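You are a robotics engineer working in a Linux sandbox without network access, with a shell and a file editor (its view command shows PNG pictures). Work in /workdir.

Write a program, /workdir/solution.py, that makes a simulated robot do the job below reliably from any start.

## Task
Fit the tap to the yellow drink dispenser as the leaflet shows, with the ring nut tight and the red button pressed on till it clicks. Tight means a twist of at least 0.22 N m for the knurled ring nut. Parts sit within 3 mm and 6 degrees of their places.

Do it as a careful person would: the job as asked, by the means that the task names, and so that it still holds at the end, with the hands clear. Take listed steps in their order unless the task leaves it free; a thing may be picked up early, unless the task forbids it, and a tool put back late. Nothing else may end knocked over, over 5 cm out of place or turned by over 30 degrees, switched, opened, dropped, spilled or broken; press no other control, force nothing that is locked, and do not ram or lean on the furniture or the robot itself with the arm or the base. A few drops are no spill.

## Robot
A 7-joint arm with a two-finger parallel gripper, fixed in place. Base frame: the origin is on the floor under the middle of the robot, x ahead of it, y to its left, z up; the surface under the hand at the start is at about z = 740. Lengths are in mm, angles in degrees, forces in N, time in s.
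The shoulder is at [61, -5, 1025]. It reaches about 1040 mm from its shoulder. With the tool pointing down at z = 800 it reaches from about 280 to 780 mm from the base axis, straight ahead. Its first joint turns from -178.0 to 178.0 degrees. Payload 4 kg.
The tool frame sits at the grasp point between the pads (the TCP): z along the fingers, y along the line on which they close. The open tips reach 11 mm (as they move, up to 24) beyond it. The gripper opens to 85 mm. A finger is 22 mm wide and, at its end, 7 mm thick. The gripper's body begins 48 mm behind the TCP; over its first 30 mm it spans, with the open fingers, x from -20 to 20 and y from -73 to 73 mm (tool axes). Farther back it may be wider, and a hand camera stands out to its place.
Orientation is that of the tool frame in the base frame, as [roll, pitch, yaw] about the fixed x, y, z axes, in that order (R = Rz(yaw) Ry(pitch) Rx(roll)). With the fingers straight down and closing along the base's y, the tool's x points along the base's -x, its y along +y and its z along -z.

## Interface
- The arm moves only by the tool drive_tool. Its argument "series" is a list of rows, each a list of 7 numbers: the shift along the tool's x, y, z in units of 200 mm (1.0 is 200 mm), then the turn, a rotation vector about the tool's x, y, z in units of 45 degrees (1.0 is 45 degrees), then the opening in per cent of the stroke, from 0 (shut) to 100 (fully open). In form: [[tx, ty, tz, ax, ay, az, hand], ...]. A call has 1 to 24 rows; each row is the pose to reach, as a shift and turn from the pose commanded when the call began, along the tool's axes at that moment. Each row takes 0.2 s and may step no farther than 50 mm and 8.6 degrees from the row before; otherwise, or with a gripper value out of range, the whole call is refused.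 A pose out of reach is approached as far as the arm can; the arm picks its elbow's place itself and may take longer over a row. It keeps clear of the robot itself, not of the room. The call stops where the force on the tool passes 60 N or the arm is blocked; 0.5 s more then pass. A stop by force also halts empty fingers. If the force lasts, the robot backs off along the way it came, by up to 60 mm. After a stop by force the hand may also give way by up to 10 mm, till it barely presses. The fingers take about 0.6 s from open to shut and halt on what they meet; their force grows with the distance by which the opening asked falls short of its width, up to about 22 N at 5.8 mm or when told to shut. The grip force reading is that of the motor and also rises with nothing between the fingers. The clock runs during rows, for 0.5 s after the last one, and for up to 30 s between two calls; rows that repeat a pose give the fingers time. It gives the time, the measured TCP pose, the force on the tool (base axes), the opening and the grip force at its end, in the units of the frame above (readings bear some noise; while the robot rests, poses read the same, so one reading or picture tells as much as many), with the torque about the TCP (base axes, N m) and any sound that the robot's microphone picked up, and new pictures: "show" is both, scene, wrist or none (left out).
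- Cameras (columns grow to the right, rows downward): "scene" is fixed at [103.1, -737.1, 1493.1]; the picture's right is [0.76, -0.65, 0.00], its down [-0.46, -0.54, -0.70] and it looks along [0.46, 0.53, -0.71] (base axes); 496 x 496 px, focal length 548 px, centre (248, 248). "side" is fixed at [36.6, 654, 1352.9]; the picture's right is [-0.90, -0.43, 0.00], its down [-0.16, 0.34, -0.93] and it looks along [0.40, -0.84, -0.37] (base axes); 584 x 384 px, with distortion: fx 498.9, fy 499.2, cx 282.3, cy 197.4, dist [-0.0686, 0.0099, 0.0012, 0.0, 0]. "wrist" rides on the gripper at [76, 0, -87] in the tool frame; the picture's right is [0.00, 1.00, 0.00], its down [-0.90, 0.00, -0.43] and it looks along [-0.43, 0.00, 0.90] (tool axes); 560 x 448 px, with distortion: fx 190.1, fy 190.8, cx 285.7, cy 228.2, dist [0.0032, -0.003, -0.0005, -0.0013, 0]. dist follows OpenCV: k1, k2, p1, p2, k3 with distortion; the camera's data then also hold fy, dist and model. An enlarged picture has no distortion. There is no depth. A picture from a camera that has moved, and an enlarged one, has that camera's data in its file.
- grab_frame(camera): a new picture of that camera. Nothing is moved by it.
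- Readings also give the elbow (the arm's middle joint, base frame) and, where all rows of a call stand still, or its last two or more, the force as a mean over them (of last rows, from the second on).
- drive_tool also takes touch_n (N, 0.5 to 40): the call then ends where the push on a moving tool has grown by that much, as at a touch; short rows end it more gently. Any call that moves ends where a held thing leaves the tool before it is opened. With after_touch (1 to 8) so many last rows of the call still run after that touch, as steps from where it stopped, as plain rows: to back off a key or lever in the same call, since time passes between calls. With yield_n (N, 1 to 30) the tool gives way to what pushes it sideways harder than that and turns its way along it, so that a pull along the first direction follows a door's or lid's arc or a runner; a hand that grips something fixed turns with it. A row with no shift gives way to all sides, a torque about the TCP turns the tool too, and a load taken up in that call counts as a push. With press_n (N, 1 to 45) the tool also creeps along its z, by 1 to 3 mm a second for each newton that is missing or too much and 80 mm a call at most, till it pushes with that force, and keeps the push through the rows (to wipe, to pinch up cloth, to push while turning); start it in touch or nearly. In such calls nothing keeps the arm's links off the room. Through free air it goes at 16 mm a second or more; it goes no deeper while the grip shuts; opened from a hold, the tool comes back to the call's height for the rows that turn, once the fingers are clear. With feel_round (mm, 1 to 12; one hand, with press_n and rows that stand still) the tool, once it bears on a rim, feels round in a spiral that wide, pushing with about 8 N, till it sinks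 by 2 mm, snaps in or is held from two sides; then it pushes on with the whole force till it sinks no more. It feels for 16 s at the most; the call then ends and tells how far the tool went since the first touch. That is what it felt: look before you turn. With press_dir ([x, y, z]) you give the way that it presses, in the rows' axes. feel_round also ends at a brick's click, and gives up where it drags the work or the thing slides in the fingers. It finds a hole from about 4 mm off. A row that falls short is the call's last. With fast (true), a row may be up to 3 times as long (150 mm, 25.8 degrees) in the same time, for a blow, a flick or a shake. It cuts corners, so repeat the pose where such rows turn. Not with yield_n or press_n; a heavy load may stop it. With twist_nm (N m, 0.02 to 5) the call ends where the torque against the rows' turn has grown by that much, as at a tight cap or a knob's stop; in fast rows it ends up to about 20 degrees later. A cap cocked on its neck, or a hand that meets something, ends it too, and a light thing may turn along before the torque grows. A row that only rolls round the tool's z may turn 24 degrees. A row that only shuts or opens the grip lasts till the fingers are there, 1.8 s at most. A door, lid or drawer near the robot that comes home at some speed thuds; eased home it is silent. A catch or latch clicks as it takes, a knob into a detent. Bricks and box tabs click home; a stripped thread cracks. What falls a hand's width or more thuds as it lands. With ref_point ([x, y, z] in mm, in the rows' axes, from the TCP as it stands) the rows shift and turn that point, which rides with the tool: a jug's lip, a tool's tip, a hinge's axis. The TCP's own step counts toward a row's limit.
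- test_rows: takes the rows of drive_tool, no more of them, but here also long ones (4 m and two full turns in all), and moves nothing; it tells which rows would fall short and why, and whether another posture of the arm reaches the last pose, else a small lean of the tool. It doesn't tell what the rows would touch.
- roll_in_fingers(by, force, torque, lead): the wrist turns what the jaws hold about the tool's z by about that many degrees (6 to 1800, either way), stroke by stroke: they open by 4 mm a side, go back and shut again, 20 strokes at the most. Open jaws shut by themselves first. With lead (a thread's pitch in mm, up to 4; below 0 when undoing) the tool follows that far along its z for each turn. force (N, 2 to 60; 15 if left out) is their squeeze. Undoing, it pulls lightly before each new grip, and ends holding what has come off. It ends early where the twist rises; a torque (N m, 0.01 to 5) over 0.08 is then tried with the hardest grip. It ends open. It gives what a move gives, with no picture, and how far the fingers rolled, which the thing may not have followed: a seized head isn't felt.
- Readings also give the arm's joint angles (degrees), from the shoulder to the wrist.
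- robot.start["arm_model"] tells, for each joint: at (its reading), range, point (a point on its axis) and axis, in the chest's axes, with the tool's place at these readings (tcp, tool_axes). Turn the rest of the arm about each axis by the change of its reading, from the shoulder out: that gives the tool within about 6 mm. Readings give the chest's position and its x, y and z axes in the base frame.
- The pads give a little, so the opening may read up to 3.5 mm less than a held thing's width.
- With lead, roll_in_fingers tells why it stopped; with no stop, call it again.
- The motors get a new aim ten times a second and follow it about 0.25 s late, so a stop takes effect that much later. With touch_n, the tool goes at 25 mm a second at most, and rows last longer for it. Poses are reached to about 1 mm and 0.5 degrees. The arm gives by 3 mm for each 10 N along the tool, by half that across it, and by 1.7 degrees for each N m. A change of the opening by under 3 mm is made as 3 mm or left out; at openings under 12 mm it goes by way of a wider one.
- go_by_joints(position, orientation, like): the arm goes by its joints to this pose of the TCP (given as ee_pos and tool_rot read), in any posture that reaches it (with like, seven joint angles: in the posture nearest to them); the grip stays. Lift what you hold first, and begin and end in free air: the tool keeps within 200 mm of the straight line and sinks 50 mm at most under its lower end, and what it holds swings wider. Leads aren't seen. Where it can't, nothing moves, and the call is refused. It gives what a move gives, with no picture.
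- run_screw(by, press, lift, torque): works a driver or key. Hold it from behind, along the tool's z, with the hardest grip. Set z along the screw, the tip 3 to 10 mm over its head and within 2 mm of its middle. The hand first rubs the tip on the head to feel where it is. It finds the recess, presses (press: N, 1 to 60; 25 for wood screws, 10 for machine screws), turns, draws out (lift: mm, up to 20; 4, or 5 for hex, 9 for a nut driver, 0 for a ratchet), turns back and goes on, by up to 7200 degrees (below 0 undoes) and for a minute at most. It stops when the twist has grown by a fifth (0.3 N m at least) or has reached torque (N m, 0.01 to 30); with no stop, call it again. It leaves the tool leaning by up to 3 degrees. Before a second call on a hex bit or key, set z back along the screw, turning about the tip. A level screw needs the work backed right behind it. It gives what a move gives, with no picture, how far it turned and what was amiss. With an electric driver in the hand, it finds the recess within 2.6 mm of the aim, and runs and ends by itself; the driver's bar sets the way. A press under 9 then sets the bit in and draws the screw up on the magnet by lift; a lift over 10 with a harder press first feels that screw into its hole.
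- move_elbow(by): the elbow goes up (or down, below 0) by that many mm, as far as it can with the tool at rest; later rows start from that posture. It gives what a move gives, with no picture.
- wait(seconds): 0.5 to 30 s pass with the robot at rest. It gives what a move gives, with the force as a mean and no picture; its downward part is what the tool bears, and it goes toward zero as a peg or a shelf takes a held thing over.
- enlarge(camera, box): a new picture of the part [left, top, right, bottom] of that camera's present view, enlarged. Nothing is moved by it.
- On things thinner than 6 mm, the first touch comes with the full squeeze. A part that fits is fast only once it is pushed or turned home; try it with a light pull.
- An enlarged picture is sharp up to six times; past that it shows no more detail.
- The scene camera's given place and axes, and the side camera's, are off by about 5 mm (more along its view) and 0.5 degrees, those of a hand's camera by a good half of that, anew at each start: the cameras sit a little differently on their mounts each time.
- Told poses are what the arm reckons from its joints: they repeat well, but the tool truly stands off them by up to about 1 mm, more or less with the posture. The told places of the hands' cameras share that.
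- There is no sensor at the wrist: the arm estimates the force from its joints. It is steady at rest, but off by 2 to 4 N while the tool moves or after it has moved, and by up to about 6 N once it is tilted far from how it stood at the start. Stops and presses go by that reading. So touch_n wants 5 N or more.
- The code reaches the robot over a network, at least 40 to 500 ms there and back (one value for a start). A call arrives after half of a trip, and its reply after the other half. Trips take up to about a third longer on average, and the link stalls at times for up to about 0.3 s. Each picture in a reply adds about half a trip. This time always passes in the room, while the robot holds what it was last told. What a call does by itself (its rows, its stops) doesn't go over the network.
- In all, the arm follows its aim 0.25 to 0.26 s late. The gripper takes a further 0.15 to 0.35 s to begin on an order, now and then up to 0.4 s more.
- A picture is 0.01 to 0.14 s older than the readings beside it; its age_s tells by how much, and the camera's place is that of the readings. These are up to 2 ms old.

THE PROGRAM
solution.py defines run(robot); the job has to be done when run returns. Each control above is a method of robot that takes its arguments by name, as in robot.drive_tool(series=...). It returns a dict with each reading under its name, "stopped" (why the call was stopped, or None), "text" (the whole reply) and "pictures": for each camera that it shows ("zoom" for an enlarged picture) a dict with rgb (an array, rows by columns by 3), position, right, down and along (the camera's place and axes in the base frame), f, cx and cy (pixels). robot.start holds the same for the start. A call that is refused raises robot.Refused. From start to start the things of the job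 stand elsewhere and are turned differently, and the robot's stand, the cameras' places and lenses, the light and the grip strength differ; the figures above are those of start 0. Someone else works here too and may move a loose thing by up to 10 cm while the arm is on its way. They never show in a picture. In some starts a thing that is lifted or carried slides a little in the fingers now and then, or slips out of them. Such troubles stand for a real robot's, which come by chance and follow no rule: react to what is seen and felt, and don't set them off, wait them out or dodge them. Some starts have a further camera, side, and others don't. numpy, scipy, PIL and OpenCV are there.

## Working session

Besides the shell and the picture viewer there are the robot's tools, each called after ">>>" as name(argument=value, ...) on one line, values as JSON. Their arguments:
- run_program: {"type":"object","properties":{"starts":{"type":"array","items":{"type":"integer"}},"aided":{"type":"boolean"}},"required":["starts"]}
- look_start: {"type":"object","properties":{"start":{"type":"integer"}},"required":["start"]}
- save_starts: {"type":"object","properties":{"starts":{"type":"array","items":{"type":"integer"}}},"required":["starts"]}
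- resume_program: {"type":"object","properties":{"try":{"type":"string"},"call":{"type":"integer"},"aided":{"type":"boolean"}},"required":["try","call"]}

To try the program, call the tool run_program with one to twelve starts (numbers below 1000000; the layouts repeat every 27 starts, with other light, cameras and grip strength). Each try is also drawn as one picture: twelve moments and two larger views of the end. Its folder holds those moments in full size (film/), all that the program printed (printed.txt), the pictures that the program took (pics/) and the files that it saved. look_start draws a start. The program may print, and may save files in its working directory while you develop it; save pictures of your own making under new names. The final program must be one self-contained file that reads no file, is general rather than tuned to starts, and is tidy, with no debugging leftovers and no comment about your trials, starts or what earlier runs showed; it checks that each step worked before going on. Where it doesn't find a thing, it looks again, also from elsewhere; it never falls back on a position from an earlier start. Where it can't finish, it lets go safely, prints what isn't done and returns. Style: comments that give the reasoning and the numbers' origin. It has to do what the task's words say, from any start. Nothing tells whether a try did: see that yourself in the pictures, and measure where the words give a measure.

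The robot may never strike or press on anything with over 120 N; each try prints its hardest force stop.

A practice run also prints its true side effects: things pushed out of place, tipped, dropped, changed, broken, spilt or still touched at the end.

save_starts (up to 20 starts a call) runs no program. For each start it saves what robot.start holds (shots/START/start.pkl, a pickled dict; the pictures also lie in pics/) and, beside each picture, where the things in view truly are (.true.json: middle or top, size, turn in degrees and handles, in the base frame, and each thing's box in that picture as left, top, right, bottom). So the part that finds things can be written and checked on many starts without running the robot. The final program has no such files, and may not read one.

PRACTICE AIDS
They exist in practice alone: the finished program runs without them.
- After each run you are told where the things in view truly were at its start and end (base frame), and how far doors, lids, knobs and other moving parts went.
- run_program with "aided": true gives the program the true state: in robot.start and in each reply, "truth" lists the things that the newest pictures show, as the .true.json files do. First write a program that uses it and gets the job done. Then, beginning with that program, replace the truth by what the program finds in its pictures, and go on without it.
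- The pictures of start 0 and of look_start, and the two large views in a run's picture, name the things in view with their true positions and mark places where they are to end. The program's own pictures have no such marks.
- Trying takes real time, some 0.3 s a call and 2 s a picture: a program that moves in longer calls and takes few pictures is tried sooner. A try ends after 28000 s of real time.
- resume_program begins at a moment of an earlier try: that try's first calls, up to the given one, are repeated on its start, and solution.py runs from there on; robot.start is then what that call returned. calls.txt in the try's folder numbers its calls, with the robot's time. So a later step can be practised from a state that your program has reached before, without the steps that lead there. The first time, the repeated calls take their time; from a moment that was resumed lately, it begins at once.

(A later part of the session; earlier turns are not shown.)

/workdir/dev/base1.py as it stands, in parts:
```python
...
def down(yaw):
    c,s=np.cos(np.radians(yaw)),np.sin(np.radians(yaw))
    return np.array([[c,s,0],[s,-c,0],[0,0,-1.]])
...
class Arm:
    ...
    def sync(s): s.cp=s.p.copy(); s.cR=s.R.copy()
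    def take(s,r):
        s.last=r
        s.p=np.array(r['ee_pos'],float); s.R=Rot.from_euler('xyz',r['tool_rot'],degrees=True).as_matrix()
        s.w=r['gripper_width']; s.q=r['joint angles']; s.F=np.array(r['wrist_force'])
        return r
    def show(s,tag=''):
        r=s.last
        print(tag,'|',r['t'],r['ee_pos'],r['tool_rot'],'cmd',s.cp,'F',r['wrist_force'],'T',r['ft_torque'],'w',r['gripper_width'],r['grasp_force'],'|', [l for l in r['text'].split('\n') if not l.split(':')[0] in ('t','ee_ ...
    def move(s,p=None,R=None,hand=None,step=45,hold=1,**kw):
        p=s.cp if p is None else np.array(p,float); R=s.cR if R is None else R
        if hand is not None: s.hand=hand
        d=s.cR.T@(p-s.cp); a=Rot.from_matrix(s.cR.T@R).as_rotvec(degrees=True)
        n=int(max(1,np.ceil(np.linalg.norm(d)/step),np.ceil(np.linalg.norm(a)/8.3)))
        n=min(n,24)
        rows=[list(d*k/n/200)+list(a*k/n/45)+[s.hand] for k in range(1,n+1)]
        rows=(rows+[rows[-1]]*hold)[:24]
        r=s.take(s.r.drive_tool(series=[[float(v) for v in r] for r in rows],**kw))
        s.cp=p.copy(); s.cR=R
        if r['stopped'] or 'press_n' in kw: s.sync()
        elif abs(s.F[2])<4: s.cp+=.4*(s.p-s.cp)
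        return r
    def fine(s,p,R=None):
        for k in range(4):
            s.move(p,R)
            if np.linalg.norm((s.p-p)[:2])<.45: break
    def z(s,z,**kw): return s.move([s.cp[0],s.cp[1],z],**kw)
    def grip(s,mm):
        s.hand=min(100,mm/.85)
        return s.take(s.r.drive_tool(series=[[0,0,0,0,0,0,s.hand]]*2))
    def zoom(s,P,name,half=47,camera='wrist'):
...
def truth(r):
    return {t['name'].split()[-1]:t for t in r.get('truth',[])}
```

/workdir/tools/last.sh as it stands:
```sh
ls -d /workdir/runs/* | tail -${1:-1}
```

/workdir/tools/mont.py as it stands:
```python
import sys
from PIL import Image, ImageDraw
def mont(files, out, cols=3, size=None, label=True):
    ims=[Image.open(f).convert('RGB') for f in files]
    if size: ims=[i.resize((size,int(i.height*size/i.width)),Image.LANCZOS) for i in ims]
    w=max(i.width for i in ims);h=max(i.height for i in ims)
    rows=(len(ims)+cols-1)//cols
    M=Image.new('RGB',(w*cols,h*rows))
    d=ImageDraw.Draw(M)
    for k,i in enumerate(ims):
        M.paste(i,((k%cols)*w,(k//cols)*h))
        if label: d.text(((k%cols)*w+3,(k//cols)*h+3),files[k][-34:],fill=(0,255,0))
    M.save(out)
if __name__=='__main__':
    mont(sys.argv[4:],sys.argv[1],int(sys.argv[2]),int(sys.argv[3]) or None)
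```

```bash
cd /workdir; R=$(sh tools/last.sh); head -15 $R/printed.txt | cut -c1-260; python3 tools/mont.py /tmp/a.png 5 390 $(ls -tr $R/z_*.png); tail -3 $R/calls.txt
```

```text
at seal | 8.7 [433.4, -382.7, 772.1] [180.0, 0.0, -47.1] cmd [ 433.53 -382.84  772.04] F [0.3, 2.0, 0.8] T [-0.29, -0.03, -0.01] w 48.5 0.1 | []
gripped | 10.8 [433.4, -382.7, 772.5] [180.0, 0.0, -47.1] cmd [ 433.53 -382.84  772.04] F [0.2, 1.7, 0.7] T [-0.21, -0.04, 0.0] w 34.3 0.0 | ['stopped in row 2: the held thing left the tool; the commanded pose is now the measured one']
lifted | 13.4 [433.0, -382.9, 898.8] [180.0, -0.1, -47.0] cmd [ 433.  -382.9  898.8] F [-0.9, 1.9, -1.6] T [-0.32, -0.42, 0.07] w 34.3 0.0 | ['stopped in row 4: the held thing left the tool; the commanded pose is now the measured one']
over | 20.6 [587.8, -247.7, 972.0] [180.0, 0.1, -47.0] cmd [ 587.74 -247.79  972.  ] F [0.9, 1.9, -1.5] T [-0.2, -0.15, 0.11] w 34.3 0.0 | []
down | 26.0 [587.3, -247.7, 910.1] [180.0, 0.1, -47.0] cmd [ 587.3 -247.7  910.1] F [0.9, 2.7, 1.0] T [-0.34, 0.06, 0.06] w 34.3 0.1 | ["stopped in row 18: the force on the tool changed by as much as was asked; the commanded pose now lies on the row's line, as
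open | 28.5 [587.5, -247.8, 910.1] [180.0, 0.1, -47.0] cmd [ 587.3 -247.7  910.1] F [1.2, 2.6, 0.4] T [-0.37, 0.05, 0.06] w 46.3 0.0 | []
{'name': 'tap seal', 'centre': [435.0, -385.0, 752.0], 'size': [36.0, 36.0, 8.0], 'yaw': 121.0, 'tilt': 0, 'foot_top_z': [748.0, 756.0]}
at spout | 37.0 [492.8, -409.3, 776.4] [-179.9, 0.1, -90.3] cmd [ 492.77 -409.11  776.16] F [-0.6, 2.6, 0.0] T [-0.32, -0.23, 0.09] w 46.3 0.0 | []
gripped | 39.1 [492.8, -409.2, 776.5] [-179.9, 0.0, -90.3] cmd [ 492.77 -409.11  776.16] F [-0.6, 2.6, 0.0] T [-0.31, -0.22, 0.09] w 34.1 21.7 | []
lifted | 41.1 [492.6, -408.9, 1000.4] [-179.9, 0.0, -90.2] cmd [ 492.7  -409.02 1000.16] F [0.3, 2.0, -1.8] T [-0.22, -0.12, 0.04] w 34.1 21.7 | []
over | 44.6 [587.7, -248.0, 976.3] [-179.9, -0.1, -47.1] cmd [ 587.7  -247.91  976.12] F [1.4, 3.4, -1.1] T [-0.37, -0.04, -0.01] w 34.1 21.7 | []
down | 49.9 [587.8, -248.5, 915.6] [-179.9, -0.1, -47.2] cmd [ 587.74 -248.15  915.24] F [-0.2, 1.2, 1.4] T [-0.05, -0.28, 0.02] w 34.1 22.2 | []
open | 52.3 [588.0, -248.5, 914.4] [-179.9, -0.1, -47.2] cmd [ 587.74 -248.15  915.24] F [-0.3, 0.9, 0.9] T [-0.02, -0.26, 0.02] w 46.1 0.0 | []
{'dispenser': {'name': 'drink dispenser', 'centre': [531.0, -186.0, 840.0], 'size': [274.0, 144.0, 200.0], 'yaw': -47.0, 'tilt': 0, 'foot_top_z': [740.0, 940.0]}, 'seal': {'name': 'tap seal', 'centre': [435.0, -385.0, 752.0], 'size': [36.0, 36.0, 8.0], 'yaw': 
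at nut | 65.4 [498.0, -553.6, 766.2] [-179.8, -0.2, -47.2] cmd [ 497.22 -556.01  766.08] F [-0.1, 1.2, -0.3] T [-0.03, -0.17, 0.03] w 48.7 0.0 | []
57 83.0 s grab_frame
58 83.5 s enlarge
59 84.1 s grab_frame
```

View /tmp/a.png

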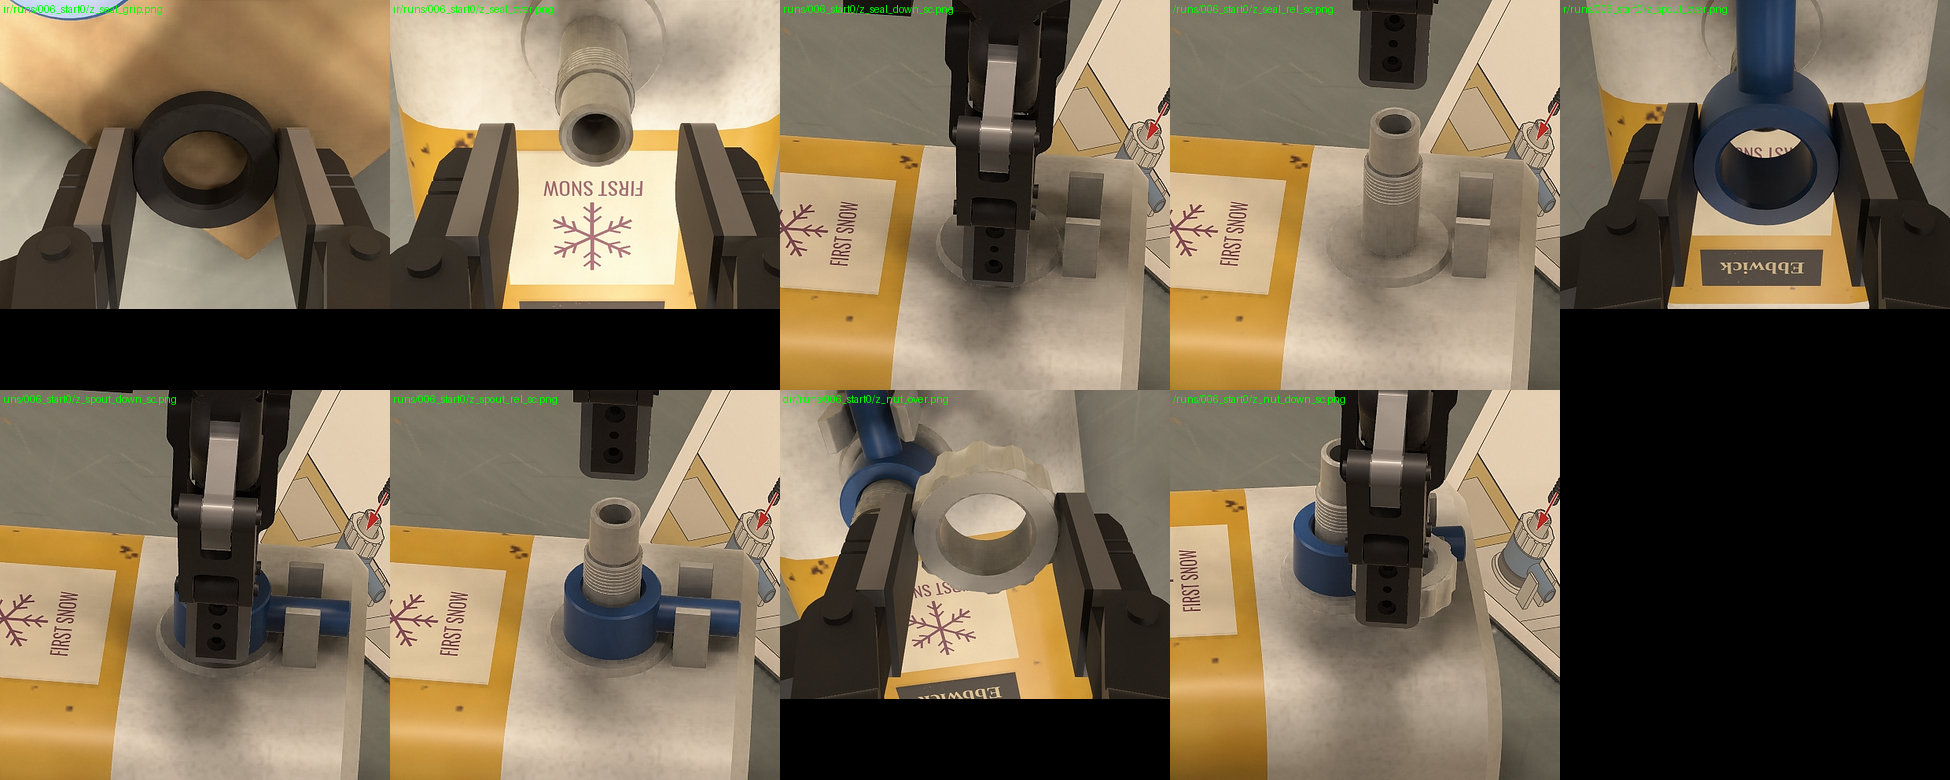

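```bash
cd /workdir; python3 - <<'EOF'
s=open('dev/base1.py').read()
s=s.replace("if r['stopped'] or 'press_n' in kw:","if r['stopped'] or 'press_n' in kw or 'out of reach' in r['text']:")
open('dev/base1.py','w').write(s)
EOF
cat > dev/e5.py <<'EOF'
def run(robot):
    a=Arm(robot); T=truth(robot.start)
    R=down(-47)
    P=np.array([433.75,-382.9,748]); a.move([P[0],P[1],1000],R,hand=44/.85)
    a.fine([P[0],P[1],800]); 
    for w in (35,34,33,32,31,30,28):
        a.z(P[2]+24); a.show('at seal')
        a.grip(w); a.show('gripped %d'%w)
        a.take(robot.wait(seconds=2)); a.show('  wait')
        a.z(P[2]+24+10,step=3); a.show('  lifted')
        a.take(robot.wait(seconds=2)); a.show('  wait')
        a.zoom(P+[0,0,10],'seal_%d'%w,50)
        print(truth(a.r.grab_frame(camera='wrist'))['seal'])
        a.z(P[2]+24,step=3); a.grip(44)
EOF
cat dev/base1.py dev/e5.py > solution.py
```

```text
(no output)
```

>>> run_program(starts=[0], aided=true)

```text
start 0: the program ran to its end; ended at 116 s after 72 calls; force stops 0; side effects: none; picture: runs/007_start0/film.png
truly, at the start (base frame, mm): drink dispenser middle [531.0, -186.0, 840.0], turned -47.0 degrees; tap seal middle [434.0, -384.0, 752.0], turned 113.0 degrees; tap spout middle [493.0, -424.0, 758.0], turned -90.0 degrees; valve stem middle [438.0, -569.0, 760.0], turned -109.0 degrees; knurled ring nut middle [496.0, -561.0, 747.0], turned 153.0 degrees; tap button middle [555.0, -402.0, 759.0], turned -90.0 degrees
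truly, at the end (base frame, mm): drink dispenser middle [531.0, -186.0, 840.0], turned -47.0 degrees; tap seal middle [434.0, -384.0, 752.0], turned 118.0 degrees; tap spout middle [493.0, -424.0, 758.0], turned -90.0 degrees; valve stem middle [438.0, -569.0, 760.0], turned -109.0 degrees; knurled ring nut middle [496.0, -561.0, 747.0], turned 153.0 degrees; tap button middle [555.0, -402.0, 759.0], turned -90.0 degrees; tap parts board middle [495.0, -440.0, 752.0], turned -90.0 degrees; dispenser leaflet middle [819.0, -319.0, 873.0], turned -97.0 degrees
 -47.2] cmd [ 433.38 -382.9   771.96] F [-0.5, 1.0, 0.7] T [-0.06, -0.2, 0.03] w 32.4 3.3 | []
  wait | 72.9 [433.3, -382.9, 772.2] [179.9, 0.1, -47.2] cmd [ 433.38 -382.9   771.96] F [-0.3, 0.9, 0.7] T [-0.06, -0.21, 0.03] w 32.4 3.3 | []
  lifted | 74.7 [433.6, -383.3, 781.9] [179.8, 0.0, -47.2] cmd [ 433.47 -383.06  781.96] F [1.2, 1.9, -1.2] T [-0.11, -0.13, -0.03] w 32.4 2.7 | []
  wait | 77.5 [433.5, -383.2, 781.7] [179.8, 0.1, -47.2] cmd [ 433.47 -383.06  781.96] F [1.1, 2.0, -1.3] T [-0.12, -0.14, -0.04] w 32.4 3.6 | []
{'name': 'tap seal', 'centre': [434.0, -384.0, 762.0], 'size': [36.0, 36.0, 8.0], 'yaw': 116.0, 'tilt': 0, 'foot_top_z': [757.0, 766.0]}
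at seal | 83.5 [433.5, -382.0, 772.1] [179.9, 0.1, -47.2] cmd [ 433.49 -382.38  772.04] F [-0.2, 3.1, -1.3] T [-0.38, -0.36, 0.08] w 44.4 0.1 | []
gripped 30 | 86.5 [433.7, -381.8, 771.4] [179.7, 0.0, -47.2] cmd [ 433.49 -382.38  772.04] F [0.9, 1.7, -0.9] T [-0.26, -0.21, 0.0] w 30.7 6.1 | ['stopped in row 2: the held thing left the tool; the commanded pose is now the measured one']
  wait | 89.3 [433.7, -381.7, 771.3] [179.7, 0.0, -47.2] cmd [ 433.49 -382.38  772.04] F [0.6, 2.0, -1.6] T [-0.28, -0.19, 0.0] w 31.7 3.9 | []
  lifted | 91.1 [434.2, -382.3, 781.4] [179.7, 0.0, -47.2] cmd [ 433.77 -382.35  781.76] F [0.1, 2.6, -1.0] T [-0.31, -0.13, 0.1] w 31.7 4.2 | []
  wait | 94.0 [434.1, -382.2, 781.1] [179.7, 0.0, -47.2] cmd [ 433.77 -382.35  781.76] F [0.2, 2.6, -0.9] T [-0.31, -0.13, 0.11] w 31.7 4.0 | []
{'name': 'tap seal', 'centre': [435.0, -384.0, 762.0], 'size': [36.0, 36.0, 8.0], 'yaw': 118.0, 'tilt': 0, 'foot_top_z': [758.0, 766.0]}
at seal | 101.0 [433.8, -382.1, 772.6] [179.7, 0.0, -47.2] cmd [ 433.77 -382.19  772.24] F [0.5, 2.4, 0.2] T [-0.27, -0.1, 0.01] w 44.4 0.1 | []
gripped 28 | 103.3 [433.8, -382.2, 772.8] [179.7, 0.1, -47.2] cmd [ 433.77 -382.19  772.24] F [0.3, 2.6, 2.7] T [-0.25, -0.07, 0.01] w 30.5 6.7 | []
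  wait | 106.1 [433.8, -382.2, 772.8] [179.7, 0.0, -47.2] cmd [ 433.77 -382.19  772.24] F [0.4, 2.5, 2.7] T [-0.27, -0.07, 0.02] w 30.5 6.0 | []
  lifted | 107.9 [433.8, -382.4, 782.3] [179.7, 0.0, -47.2] cmd [ 433.78 -382.27  782.12] F [0.8, 2.5, -1.9] T [-0.42, -0.2, -0.03] w 30.5 6.2 | []
  wait | 110.7 [433.7, -382.2, 782.1] [179.7, 0.0, -47.2] cmd [ 433.78 -382.27  782.12] F [0.7, 2.5, -2.0] T [-0.42, -0.2, -0.03] w 30.5 5.5 | []
{'name': 'tap seal', 'centre': [434.0, -384.0, 761.0], 'size': [36.0, 36.0, 8.0], 'yaw': 118.0, 'tilt': 0, 'foot_top_z': [757.0, 765.0]}
```

```bash
cd /workdir; R=$(sh tools/last.sh); sed -e 's/\] \[.*T \[[^]]*\]/]/' $R/printed.txt | cut -c1-200; python3 tools/mont.py /tmp/a.png 4 480 $(ls -tr $R/z_*.png)
```

```text
at seal | 7.5 [434.1, -382.6, 771.7] w 43.9 0.1 | []
gripped 35 | 9.1 [433.8, -382.6, 772.7] w 35.3 0.6 | []
  wait | 11.9 [433.8, -382.6, 772.7] w 35.3 0.5 | []
  lifted | 13.7 [434.0, -383.2, 782.6] w 35.3 0.8 | []
  wait | 16.6 [433.9, -383.0, 782.3] w 35.3 0.9 | []
{'name': 'tap seal', 'centre': [435.0, -384.0, 761.0], 'size': [36.0, 36.0, 8.0], 'yaw': 113.0, 'tilt': 0, 'foot_top_z': [757.0, 766.0]}
at seal | 22.8 [433.7, -382.3, 772.2] w 44.4 0.0 | []
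gripped 34 | 24.8 [433.6, -382.7, 771.0] w 34.3 0.1 | ['stopped in row 2: the held thing left the tool; the commanded pose is now the measured one']
  wait | 27.6 [433.5, -382.7, 771.1] w 35.3 0.9 | []
  lifted | 29.4 [434.1, -382.9, 781.0] w 35.3 0.4 | []
  wait | 32.2 [434.0, -382.7, 780.8] w 35.3 1.0 | []
{'name': 'tap seal', 'centre': [434.0, -384.0, 762.0], 'size': [36.0, 36.0, 8.0], 'yaw': 115.0, 'tilt': 0, 'foot_top_z': [758.0, 766.0]}
at seal | 38.2 [433.7, -382.7, 771.3] w 43.9 0.1 | []
gripped 33 | 39.6 [433.8, -382.7, 772.5] w 34.1 1.0 | []
  wait | 42.4 [433.7, -382.7, 772.5] w 34.1 1.6 | []
  lifted | 44.2 [433.7, -383.0, 782.6] w 33.6 1.8 | []
  wait | 47.0 [433.6, -382.9, 782.3] w 33.6 1.7 | []
{'name': 'tap seal', 'centre': [434.0, -384.0, 762.0], 'size': [36.0, 36.0, 8.0], 'yaw': 116.0, 'tilt': 0, 'foot_top_z': [758.0, 766.0]}
at seal | 53.1 [433.6, -382.7, 771.9] w 43.7 0.1 | []
gripped 32 | 54.8 [433.6, -382.7, 772.0] w 32.9 2.2 | []
  wait | 57.5 [433.5, -382.7, 772.0] w 32.9 2.7 | []
  lifted | 59.4 [433.3, -383.1, 782.4] w 32.9 2.3 | []
  wait | 62.2 [433.2, -382.9, 782.2] w 32.9 2.0 | []
{'name': 'tap seal', 'centre': [434.0, -384.0, 762.0], 'size': [36.0, 36.0, 8.0], 'yaw': 116.0, 'tilt': 0, 'foot_top_z': [758.0, 766.0]}
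at seal | 68.4 [433.3, -382.9, 771.9] w 43.9 0.0 | []
gripped 31 | 70.0 [433.3, -382.9, 772.2] w 32.4 3.3 | []
  wait | 72.9 [433.3, -382.9, 772.2] w 32.4 3.3 | []
  lifted | 74.7 [433.6, -383.3, 781.9] w 32.4 2.7 | []
  wait | 77.5 [433.5, -383.2, 781.7] w 32.4 3.6 | []
{'name': 'tap seal', 'centre': [434.0, -384.0, 762.0], 'size': [36.0, 36.0, 8.0], 'yaw': 116.0, 'tilt': 0, 'foot_top_z': [757.0, 766.0]}
at seal | 83.5 [433.5, -382.0, 772.1] w 44.4 0.1 | []
gripped 30 | 86.5 [433.7, -381.8, 771.4] w 30.7 6.1 | ['stopped in row 2: the held thing left the tool; the commanded pose is now the measured one']
  wait | 89.3 [433.7, -381.7, 771.3] w 31.7 3.9 | []
  lifted | 91.1 [434.2, -382.3, 781.4] w 31.7 4.2 | []
  wait | 94.0 [434.1, -382.2, 781.1] w 31.7 4.0 | []
{'name': 'tap seal', 'centre': [435.0, -384.0, 762.0], 'size': [36.0, 36.0, 8.0], 'yaw': 118.0, 'tilt': 0, 'foot_top_z': [758.0, 766.0]}
at seal | 101.0 [433.8, -382.1, 772.6] w 44.4 0.1 | []
gripped 28 | 103.3 [433.8, -382.2, 772.8] w 30.5 6.7 | []
  wait | 106.1 [433.8, -382.2, 772.8] w 30.5 6.0 | []
  lifted | 107.9 [433.8, -382.4, 782.3] w 30.5 6.2 | []
  wait | 110.7 [433.7, -382.2, 782.1] w 30.5 5.5 | []
{'name': 'tap seal', 'centre': [434.0, -384.0, 761.0], 'size': [36.0, 36.0, 8.0], 'yaw': 118.0, 'tilt': 0, 'foot_top_z': [757.0, 765.0]}
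```

View /tmp/a.png

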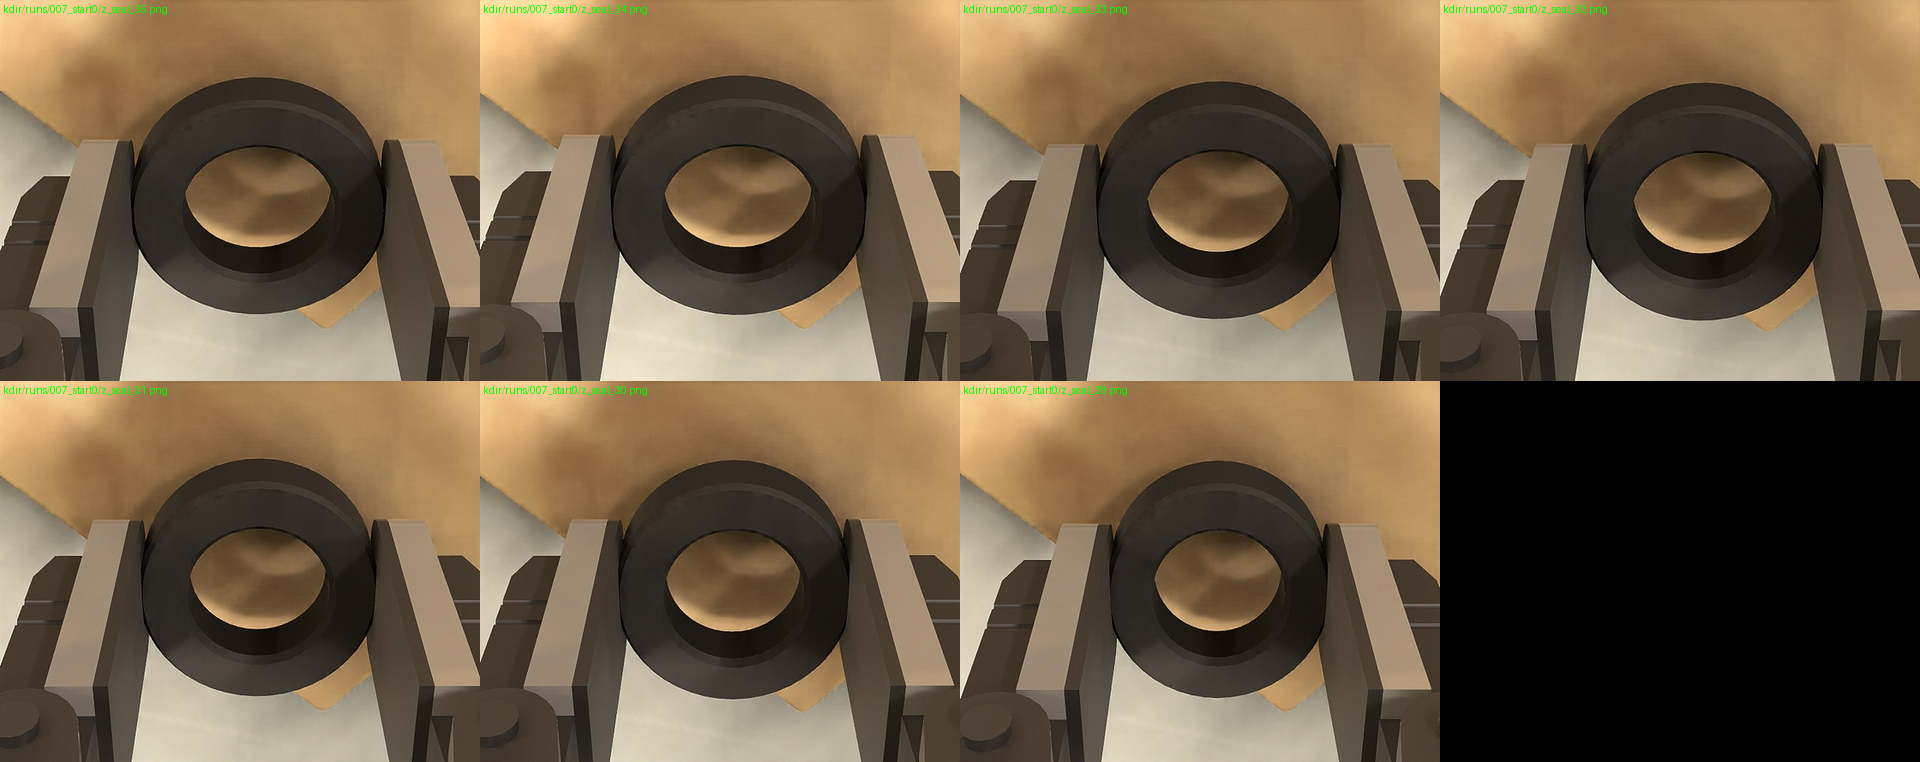

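```bash
cd /workdir; cat >> dev/base1.py <<'EOF'
def tr(a,*names):
    T=truth(a.r.grab_frame(camera='scene'))
    print('   truth',[(n,T[n]['centre'],T[n]['yaw'],T[n]['tilt'],T[n]['foot_top_z']) for n in names if n in T])
EOF
cat > dev/e4.py <<'EOF'
def run(robot):
    a=Arm(robot); T=truth(robot.start)
    S=np.array([587.7,-247.85,940.]); off=np.array([-.35,.9,0])
    R=down(-47)
    P=np.array([433.75,-382.9,748]); a.move([P[0],P[1],1000],R,hand=46/.85)
    a.fine([P[0],P[1],800]); a.z(P[2]+24); a.show('at seal')
    a.grip(32); a.show('gripped'); a.grip(32); a.show('gripped')
    a.z(1000,step=25); a.show('lifted')
    a.move([S[0],S[1],1000],step=25); a.fine([S[0],S[1],972]); a.show('over'); a.zoom(a.p-[0,0,25],'seal_over',60)
    a.z(905,touch_n=6,step=4); a.show('down')
    a.zoom(S-[0,0,30],'seal_down_sc',42,'scene'); tr(a,'seal')
    a.grip(46); a.show('open'); a.z(1000)
    a.zoom(S-[0,0,30],'seal_rel_sc',42,'scene'); tr(a,'seal')
    P=np.array([492.65,-409.1,748]); a.move([P[0],P[1],1000],down(-90),hand=48/.85)
    a.fine([P[0],P[1],800]); a.z(P[2]+24+4); a.show('at spout')
    a.grip(0); a.show('gripped')
    a.z(1000); a.show('lifted')
    a.move([S[0],S[1],1000],R); a.fine([S[0],S[1],976]); a.show('over')
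    a.z(910,touch_n=8,step=4); a.show('down')
    a.zoom(S-[0,0,30],'spout_down_sc',42,'scene')
    a.grip(46); a.show('open'); a.z(1000)
    a.zoom(S-[0,0,30],'spout_rel_sc',42,'scene'); tr(a,'seal','spout')
    P=np.array([495.9,-560.3,740]); a.move([450,-480,1000],down(-47),hand=48/.85)
    a.move([P[0],P[1],830]); a.fine([P[0],P[1],800]); a.z(P[2]+24+2); a.show('at nut')
    a.grip(0); a.show('gripped')
    a.z(830); a.move([450,-480,1000]); a.show('lifted')
    a.move([S[0],S[1],1000],R); a.fine([S[0],S[1],976]); a.show('over'); a.zoom(a.p-[0,0,15],'nut_over',70)
    a.z(930,touch_n=6,step=4); a.show('down')
    a.zoom(S-[0,0,30],'nut_down_sc',42,'scene'); tr(a,'seal','spout','nut')
    for k in range(3):
        a.take(robot.roll_in_fingers(by=900,force=20,torque=0.3,lead=1.5)); a.sync(); a.hand=a.w/.85; a.show('roll')
        a.zoom(S-[0,0,30],'nut_roll%d_sc'%k,42,'scene'); tr(a,'seal','spout','nut','dispenser')
EOF
cat dev/base1.py dev/e4.py > solution.py; cat > tools/pr.sh <<'EOF'
R=${1:-$(sh /workdir/tools/last.sh)}
sed -e "s/the commanded pose now lies on the row's line, as far along as the tool got//" -e 's/cmd \[[^]]*\]//' $R/printed.txt | cut -c1-${2:-400}
EOF
```

```text
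(no output)
```

>>> run_program(starts=[0], aided=true)

```text
start 0: the program ran to its end; ended at 202 s after 61 calls; force stops 0; side effects: none; picture: runs/008_start0/film.png
truly, at the start (base frame, mm): drink dispenser middle [531.0, -186.0, 840.0], turned -47.0 degrees; tap seal middle [434.0, -384.0, 752.0], turned 113.0 degrees; tap spout middle [493.0, -424.0, 758.0], turned -90.0 degrees; valve stem middle [438.0, -569.0, 760.0], turned -109.0 degrees; knurled ring nut middle [496.0, -561.0, 747.0], turned 153.0 degrees; tap button middle [555.0, -402.0, 759.0], turned -90.0 degrees
truly, at the end (base frame, mm): drink dispenser middle [542.0, -177.0, 840.0], turned -58.0 degrees; tap seal middle [587.0, -250.0, 891.0], turned 106.0 degrees; tap spout middle [595.0, -262.0, 905.0], turned -58.0 degrees; valve stem middle [438.0, -569.0, 760.0], turned -109.0 degrees; knurled ring nut middle [588.0, -249.0, 922.0], turned 130.0 degrees; tap button middle [555.0, -402.0, 759.0], turned -90.0 degrees; dispenser leaflet middle [819.0, -319.0, 873.0], turned -97.0 degrees; tap parts board middle [495.0, -440.0, 752.0], turned -90.0 degrees
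0])]
at nut | 60.2 [496.1, -559.6, 765.9] [180.0, 0.3, -47.0] cmd [ 496.05 -559.97  765.96] F [0.7, 3.2, -0.8] T [-0.43, -0.01, 0.03] w 48.7 0.0 | []
gripped | 62.0 [496.0, -559.7, 765.9] [180.0, 0.3, -47.1] cmd [ 496.05 -559.97  765.96] F [0.8, 3.2, -1.1] T [-0.44, -0.02, 0.02] w 35.3 21.7 | []
lifted | 65.5 [450.1, -480.2, 1000.4] [-180.0, 0.4, -47.0] cmd [ 450.04 -480.08 1000.16] F [0.2, 1.7, -0.8] T [-0.1, -0.19, 0.05] w 35.3 21.7 | []
over | 69.0 [587.7, -248.0, 975.9] [-179.9, 0.2, -46.9] cmd [ 587.7  -247.91  975.96] F [-1.1, 2.8, -1.6] T [-0.31, -0.32, 0.06] w 35.3 21.7 | []
down | 73.0 [587.9, -248.0, 945.4] [-179.9, 0.2, -46.9] cmd [ 587.9 -248.   945.4] F [0.3, 2.5, 0.2] T [-0.4, -0.11, 0.16] w 35.3 22.2 | ["stopped in row 10: the force on the tool changed by as much as was asked; the commanded pose now lies on the row's line, as far along as the tool got"]
   truth [('seal', [588.0, -249.0, 891.0], 117.0, 0, [887.0, 895.0]), ('spout', [598.0, -260.0, 905.0], -47.0, 0, [895.0, 915.0]), ('nut', [588.0, -249.0, 926.0], 151.0, 0, [919.0, 933.0])]
roll | 139.3 [588.3, -248.6, 941.0] [-180.0, 0.3, 152.4] cmd [ 588.3 -248.6  941. ] F [-0.3, 3.2, -0.5] T [-0.37, -0.25, -0.01] w 53.3 0.1 | ['fingers rolled: 880.0', 'strokes: 6']
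   truth [('seal', [588.0, -249.0, 891.0], 117.0, 0, [887.0, 895.0]), ('spout', [598.0, -260.0, 905.0], -47.0, 0, [895.0, 915.0]), ('nut', [588.0, -249.0, 923.0], -12.0, 0, [916.0, 930.0]), ('dispenser', [531.0, -186.0, 840.0], -47.0, 0, [740.0, 940.0])]
roll | 186.2 [586.9, -248.2, 940.5] [179.8, 0.4, -63.0] cmd [ 586.9 -248.2  940.5] F [1.0, 2.5, -0.2] T [-0.21, -0.13, 0.08] w 52.3 0.0 | ['fingers rolled: 200.0', 'strokes: 5', 'stopped: the twist at the wrist rose to the torque asked for']
   truth [('seal', [587.0, -250.0, 891.0], 109.0, 0, [887.0, 895.0]), ('spout', [596.0, -261.0, 905.0], -55.0, 0, [895.0, 915.0]), ('nut', [588.0, -249.0, 922.0], 133.0, 0, [915.0, 929.0]), ('dispenser', [539.0, -179.0, 840.0], -55.0, 0, [740.0, 940.0])]
roll | 200.7 [586.8, -247.9, 940.4] [179.8, 0.5, -63.9] cmd [ 586.8 -247.9  940.4] F [-0.4, 0.2, -1.3] T [-0.03, -0.27, 0.17] w 52.1 0.0 | ['fingers rolled: 1.0', 'strokes: 2', 'stopped: the twist at the wrist rose to the torque asked for']
   truth [('seal', [587.0, -250.0, 891.0], 106.0, 0, [887.0, 895.0]), ('spout', [595.0, -262.0, 905.0], -58.0, 0, [895.0, 915.0]), ('nut', [588.0, -249.0, 922.0], 130.0, 0, [915.0, 929.0]), ('dispenser', [542.0, -177.0, 840.0], -58.0, 0, [740.0, 940.0])]
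```

```bash
cd /workdir; R=$(sh tools/last.sh); sh tools/pr.sh | head -20; python3 tools/mont.py /tmp/a.png 5 390 $(ls -tr $R/z_*.png); grep -n roll $R/calls.txt
```

```text
at seal | 7.5 [433.9, -382.8, 772.2] [180.0, 0.0, -47.1]  F [-0.8, 2.7, -0.3] T [-0.41, -0.28, -0.03] w 46.3 0.1 | []
gripped | 9.8 [433.8, -382.9, 771.8] [180.0, 0.0, -47.1]  F [-0.4, 2.6, -0.3] T [-0.4, -0.23, 0.09] w 34.3 0.1 | ['stopped in row 2: the held thing left the tool; the commanded pose is now the measured one']
gripped | 11.7 [433.6, -382.6, 772.0] [180.0, 0.0, -47.1]  F [0.5, 1.9, -0.2] T [-0.27, -0.08, 0.06] w 34.1 4.0 | ['stopped in row 2: the held thing left the tool; the commanded pose is now the measured one']
lifted | 14.9 [433.9, -382.3, 1000.1] [180.0, 0.0, -47.1]  F [-0.4, 0.9, -3.7] T [-0.02, -0.13, -0.02] w 33.1 2.4 | []
over | 18.9 [587.6, -247.7, 971.9] [179.9, 0.0, -47.1]  F [-1.1, 3.3, -1.4] T [-0.39, -0.37, 0.01] w 33.1 2.7 | []
down | 24.4 [587.2, -248.1, 910.5] [179.9, 0.2, -47.1]  F [1.1, 2.4, 2.1] T [-0.32, 0.12, 0.12] w 34.8 9.9 | ["stopped in row 18: the force on the tool changed by as much as was asked; "]
   truth [('seal', [588.0, -249.0, 891.0], 117.0, 0, [887.0, 895.0])]
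open | 27.4 [587.3, -248.2, 910.5] [179.9, 0.1, -47.1]  F [1.3, 2.0, 1.5] T [-0.32, 0.12, 0.12] w 46.3 0.0 | []
   truth [('seal', [588.0, -249.0, 891.0], 117.0, 0, [887.0, 895.0])]
at spout | 35.9 [493.0, -408.7, 776.2] [179.9, -0.2, -90.1]  F [-0.9, 1.4, 0.0] T [-0.28, -0.31, 0.1] w 49.2 0.0 | []
gripped | 37.6 [493.0, -408.7, 776.2] [179.9, -0.2, -90.0]  F [-0.9, 1.4, 0.0] T [-0.27, -0.32, 0.1] w 34.1 21.9 | []
lifted | 39.6 [492.6, -408.6, 1000.3] [-180.0, -0.3, -90.0]  F [0.5, 2.5, -1.6] T [-0.34, -0.1, -0.01] w 34.1 21.9 | []
over | 43.0 [587.8, -247.6, 975.8] [180.0, -0.2, -47.0]  F [-0.5, 2.0, 0.1] T [-0.35, -0.24, 0.02] w 34.1 22.1 | []
down | 47.2 [588.2, -248.2, 923.0] [180.0, -0.2, -47.0]  F [0.5, 2.8, -0.2] T [-0.17, -0.05, 0.07] w 34.1 22.0 | ["stopped in row 17: the force on the tool changed by as much as was asked; "]
open | 50.0 [588.2, -248.3, 923.2] [180.0, -0.2, -47.0]  F [0.5, 2.6, -0.5] T [-0.16, -0.04, 0.07] w 46.1 0.1 | []
   truth [('seal', [588.0, -249.0, 891.0], 117.0, 0, [887.0, 895.0]), ('spout', [598.0, -259.0, 905.0], -47.0, 0, [895.0, 915.0])]
at nut | 60.2 [496.1, -559.6, 765.9] [180.0, 0.3, -47.0]  F [0.7, 3.2, -0.8] T [-0.43, -0.01, 0.03] w 48.7 0.0 | []
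gripped | 62.0 [496.0, -559.7, 765.9] [180.0, 0.3, -47.1]  F [0.8, 3.2, -1.1] T [-0.44, -0.02, 0.02] w 35.3 21.7 | []
lifted | 65.5 [450.1, -480.2, 1000.4] [-180.0, 0.4, -47.0]  F [0.2, 1.7, -0.8] T [-0.1, -0.19, 0.05] w 35.3 21.7 | []
over | 69.0 [587.7, -248.0, 975.9] [-179.9, 0.2, -46.9]  F [-1.1, 2.8, -1.6] T [-0.31, -0.32, 0.06] w 35.3 21.7 | []
50:50 139.3 s roll_in_fingers
54:54 186.2 s roll_in_fingers
58:58 200.7 s roll_in_fingers
```

View /tmp/a.png

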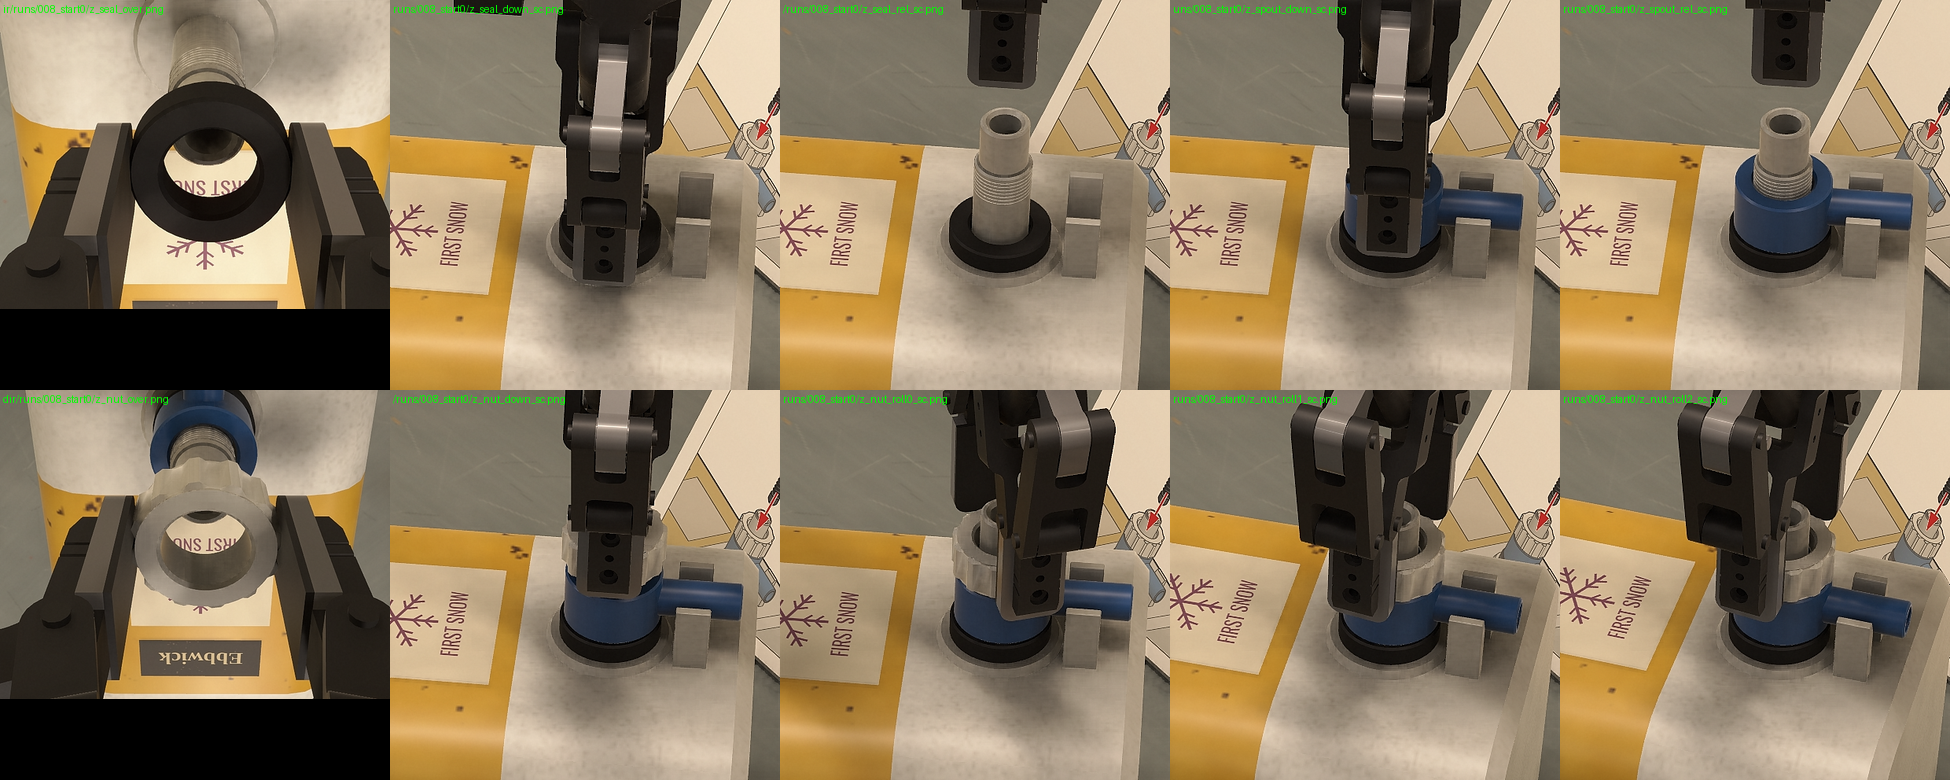

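```bash
cd /workdir; cat > dev/e6.py <<'EOF'
def run(robot):
    a=Arm(robot); a.hand=a.w/.85
    S=np.array([587.7,-247.85,940.])
    a.move([S[0],S[1],941],down(60)); a.move([S[0],S[1],941],down(100)); a.fine([S[0],S[1],941]); a.show('set')
    a.grip(0); a.show('grip')
    def turn(d,**kw):
        r=a.take(robot.drive_tool(series=[[0,0,0,0,0,d/45,0]]*3,show='wrist',**kw)); a.sync()
        T=truth(r)
        print('turn',d,kw,r['tool_rot'],r['ee_pos'],'F',r['wrist_force'],'T',r['ft_torque'],'w',r['gripper_width'],'nut',T['nut']['yaw'],T['nut']['foot_top_z'],'disp',T['dispenser']['yaw'],T['dispenser']['centre'],r['stopped'],[l for l in r['text'].split('\n') if 'sound' in l or 'heard' in l])
    for k in range(7): turn(20)
    for k in range(12): turn(5)
    for k in range(2): turn(-1)
    for k in range(8): turn(3,press_n=20)
EOF
cat dev/base1.py dev/e6.py > solution.py
```

```text
(no output)
```

>>> resume_program(try="008_start0", call=50, aided=true)

```text
start 0: the program ran to its end; ended at 185 s after 36 calls; force stops 0; side effects: tap nut is still touched; picture: runs/009_start0/film.png
truly, at the start (base frame, mm): drink dispenser middle [531.0, -186.0, 840.0], turned -47.0 degrees; tap seal middle [434.0, -384.0, 752.0], turned 113.0 degrees; tap spout middle [493.0, -424.0, 758.0], turned -90.0 degrees; valve stem middle [438.0, -569.0, 760.0], turned -109.0 degrees; knurled ring nut middle [496.0, -561.0, 747.0], turned 153.0 degrees; tap button middle [555.0, -402.0, 759.0], turned -90.0 degrees
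truly, at the end (base frame, mm): drink dispenser middle [510.0, -182.0, 840.0], turned -55.0 degrees; tap seal middle [558.0, -252.0, 891.0], turned 110.0 degrees; tap spout middle [567.0, -263.0, 905.0], turned -55.0 degrees; valve stem middle [438.0, -569.0, 760.0], turned -109.0 degrees; knurled ring nut middle [559.0, -251.0, 923.0], turned -25.0 degrees; tap button middle [555.0, -402.0, 759.0], turned -90.0 degrees; tap parts board middle [495.0, -440.0, 752.0], turned -90.0 degrees; dispenser leaflet middle [819.0, -319.0, 873.0], turned -97.0 degrees
930.0] disp -51.0 [520.0, -184.0, 840.0] None []
turn 5 {} [177.8, 1.7, 112.8] [570.8, -249.2, 940.0] F [5.0, 0.7, 3.8] T [-0.27, 0.11, 0.04] w 35.3 nut -21.0 [916.0, 930.0] disp -52.0 [519.0, -184.0, 840.0] None []
turn 5 {} [177.7, 1.9, 112.4] [569.7, -249.4, 940.1] F [5.0, 0.1, 3.0] T [-0.3, 0.04, 0.0] w 35.3 nut -21.0 [916.0, 930.0] disp -52.0 [519.0, -184.0, 840.0] None []
turn 5 {} [177.5, 1.9, 111.9] [568.4, -249.2, 940.0] F [5.2, 0.6, 3.8] T [-0.42, -0.03, -0.01] w 35.3 nut -22.0 [916.0, 930.0] disp -52.0 [517.0, -183.0, 840.0] None []
turn 5 {} [177.4, 1.8, 111.9] [567.0, -249.0, 940.0] F [5.7, 1.5, 4.3] T [-0.48, 0.12, -0.03] w 35.3 nut -22.0 [916.0, 930.0] disp -52.0 [516.0, -183.0, 840.0] None []
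turn -1 {} [177.5, 1.9, 112.5] [567.0, -249.0, 940.0] F [6.6, 1.4, 4.3] T [-0.42, 0.2, -0.05] w 35.3 nut -21.0 [916.0, 930.0] disp -52.0 [516.0, -183.0, 840.0] None []
turn -1 {} [177.7, 2.0, 113.6] [567.0, -249.0, 939.9] F [6.7, 2.1, 4.3] T [-0.44, 0.25, 0.0] w 35.3 nut -20.0 [916.0, 930.0] disp -52.0 [516.0, -183.0, 840.0] None []
turn 3 {'press_n': 20} [177.0, 2.2, 111.6] [566.8, -249.0, 939.6] F [7.2, 1.1, 12.0] T [-0.4, -0.08, 0.05] w 35.3 nut -22.0 [916.0, 930.0] disp -52.0 [516.0, -183.0, 840.0] None []
turn 3 {'press_n': 20} [176.8, 2.3, 111.1] [564.8, -249.0, 939.2] F [6.9, 1.9, 11.8] T [-0.52, -0.01, 0.04] w 35.3 nut -23.0 [916.0, 930.0] disp -53.0 [515.0, -183.0, 840.0] None []
turn 3 {'press_n': 20} [176.7, 2.3, 110.9] [564.8, -249.0, 939.1] F [8.9, 3.0, 14.1] T [-0.49, 0.12, 0.07] w 35.3 nut -23.0 [916.0, 930.0] disp -53.0 [515.0, -183.0, 840.0] None []
turn 3 {'press_n': 20} [176.6, 2.3, 110.5] [563.1, -249.5, 938.7] F [8.7, 1.1, 13.5] T [-0.42, 0.1, 0.11] w 35.5 nut -23.0 [916.0, 930.0] disp -53.0 [514.0, -183.0, 840.0] None []
turn 3 {'press_n': 20} [176.9, 1.8, 110.1] [561.1, -249.4, 937.5] F [6.4, 0.5, 12.4] T [-0.28, 0.14, 0.1] w 35.3 nut -24.0 [916.0, 930.0] disp -54.0 [513.0, -182.0, 840.0] None []
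turn 3 {'press_n': 20} [177.1, 1.8, 109.8] [559.6, -249.0, 935.9] F [5.9, 0.8, 12.0] T [-0.31, 0.08, 0.15] w 35.3 nut -24.0 [916.0, 930.0] disp -54.0 [511.0, -182.0, 840.0] None []
turn 3 {'press_n': 20} [176.9, 1.8, 109.8] [559.6, -249.0, 935.8] F [7.9, 0.5, 11.0] T [-0.28, 0.06, 0.14] w 35.3 nut -24.0 [916.0, 930.0] disp -54.0 [511.0, -182.0, 840.0] None []
turn 3 {'press_n': 20} [176.9, 2.1, 109.3] [557.2, -249.1, 934.8] F [7.9, 1.2, 11.0] T [-0.26, 0.18, 0.13] w 35.3 nut -25.0 [916.0, 930.0] disp -55.0 [510.0, -182.0, 840.0] None []
```

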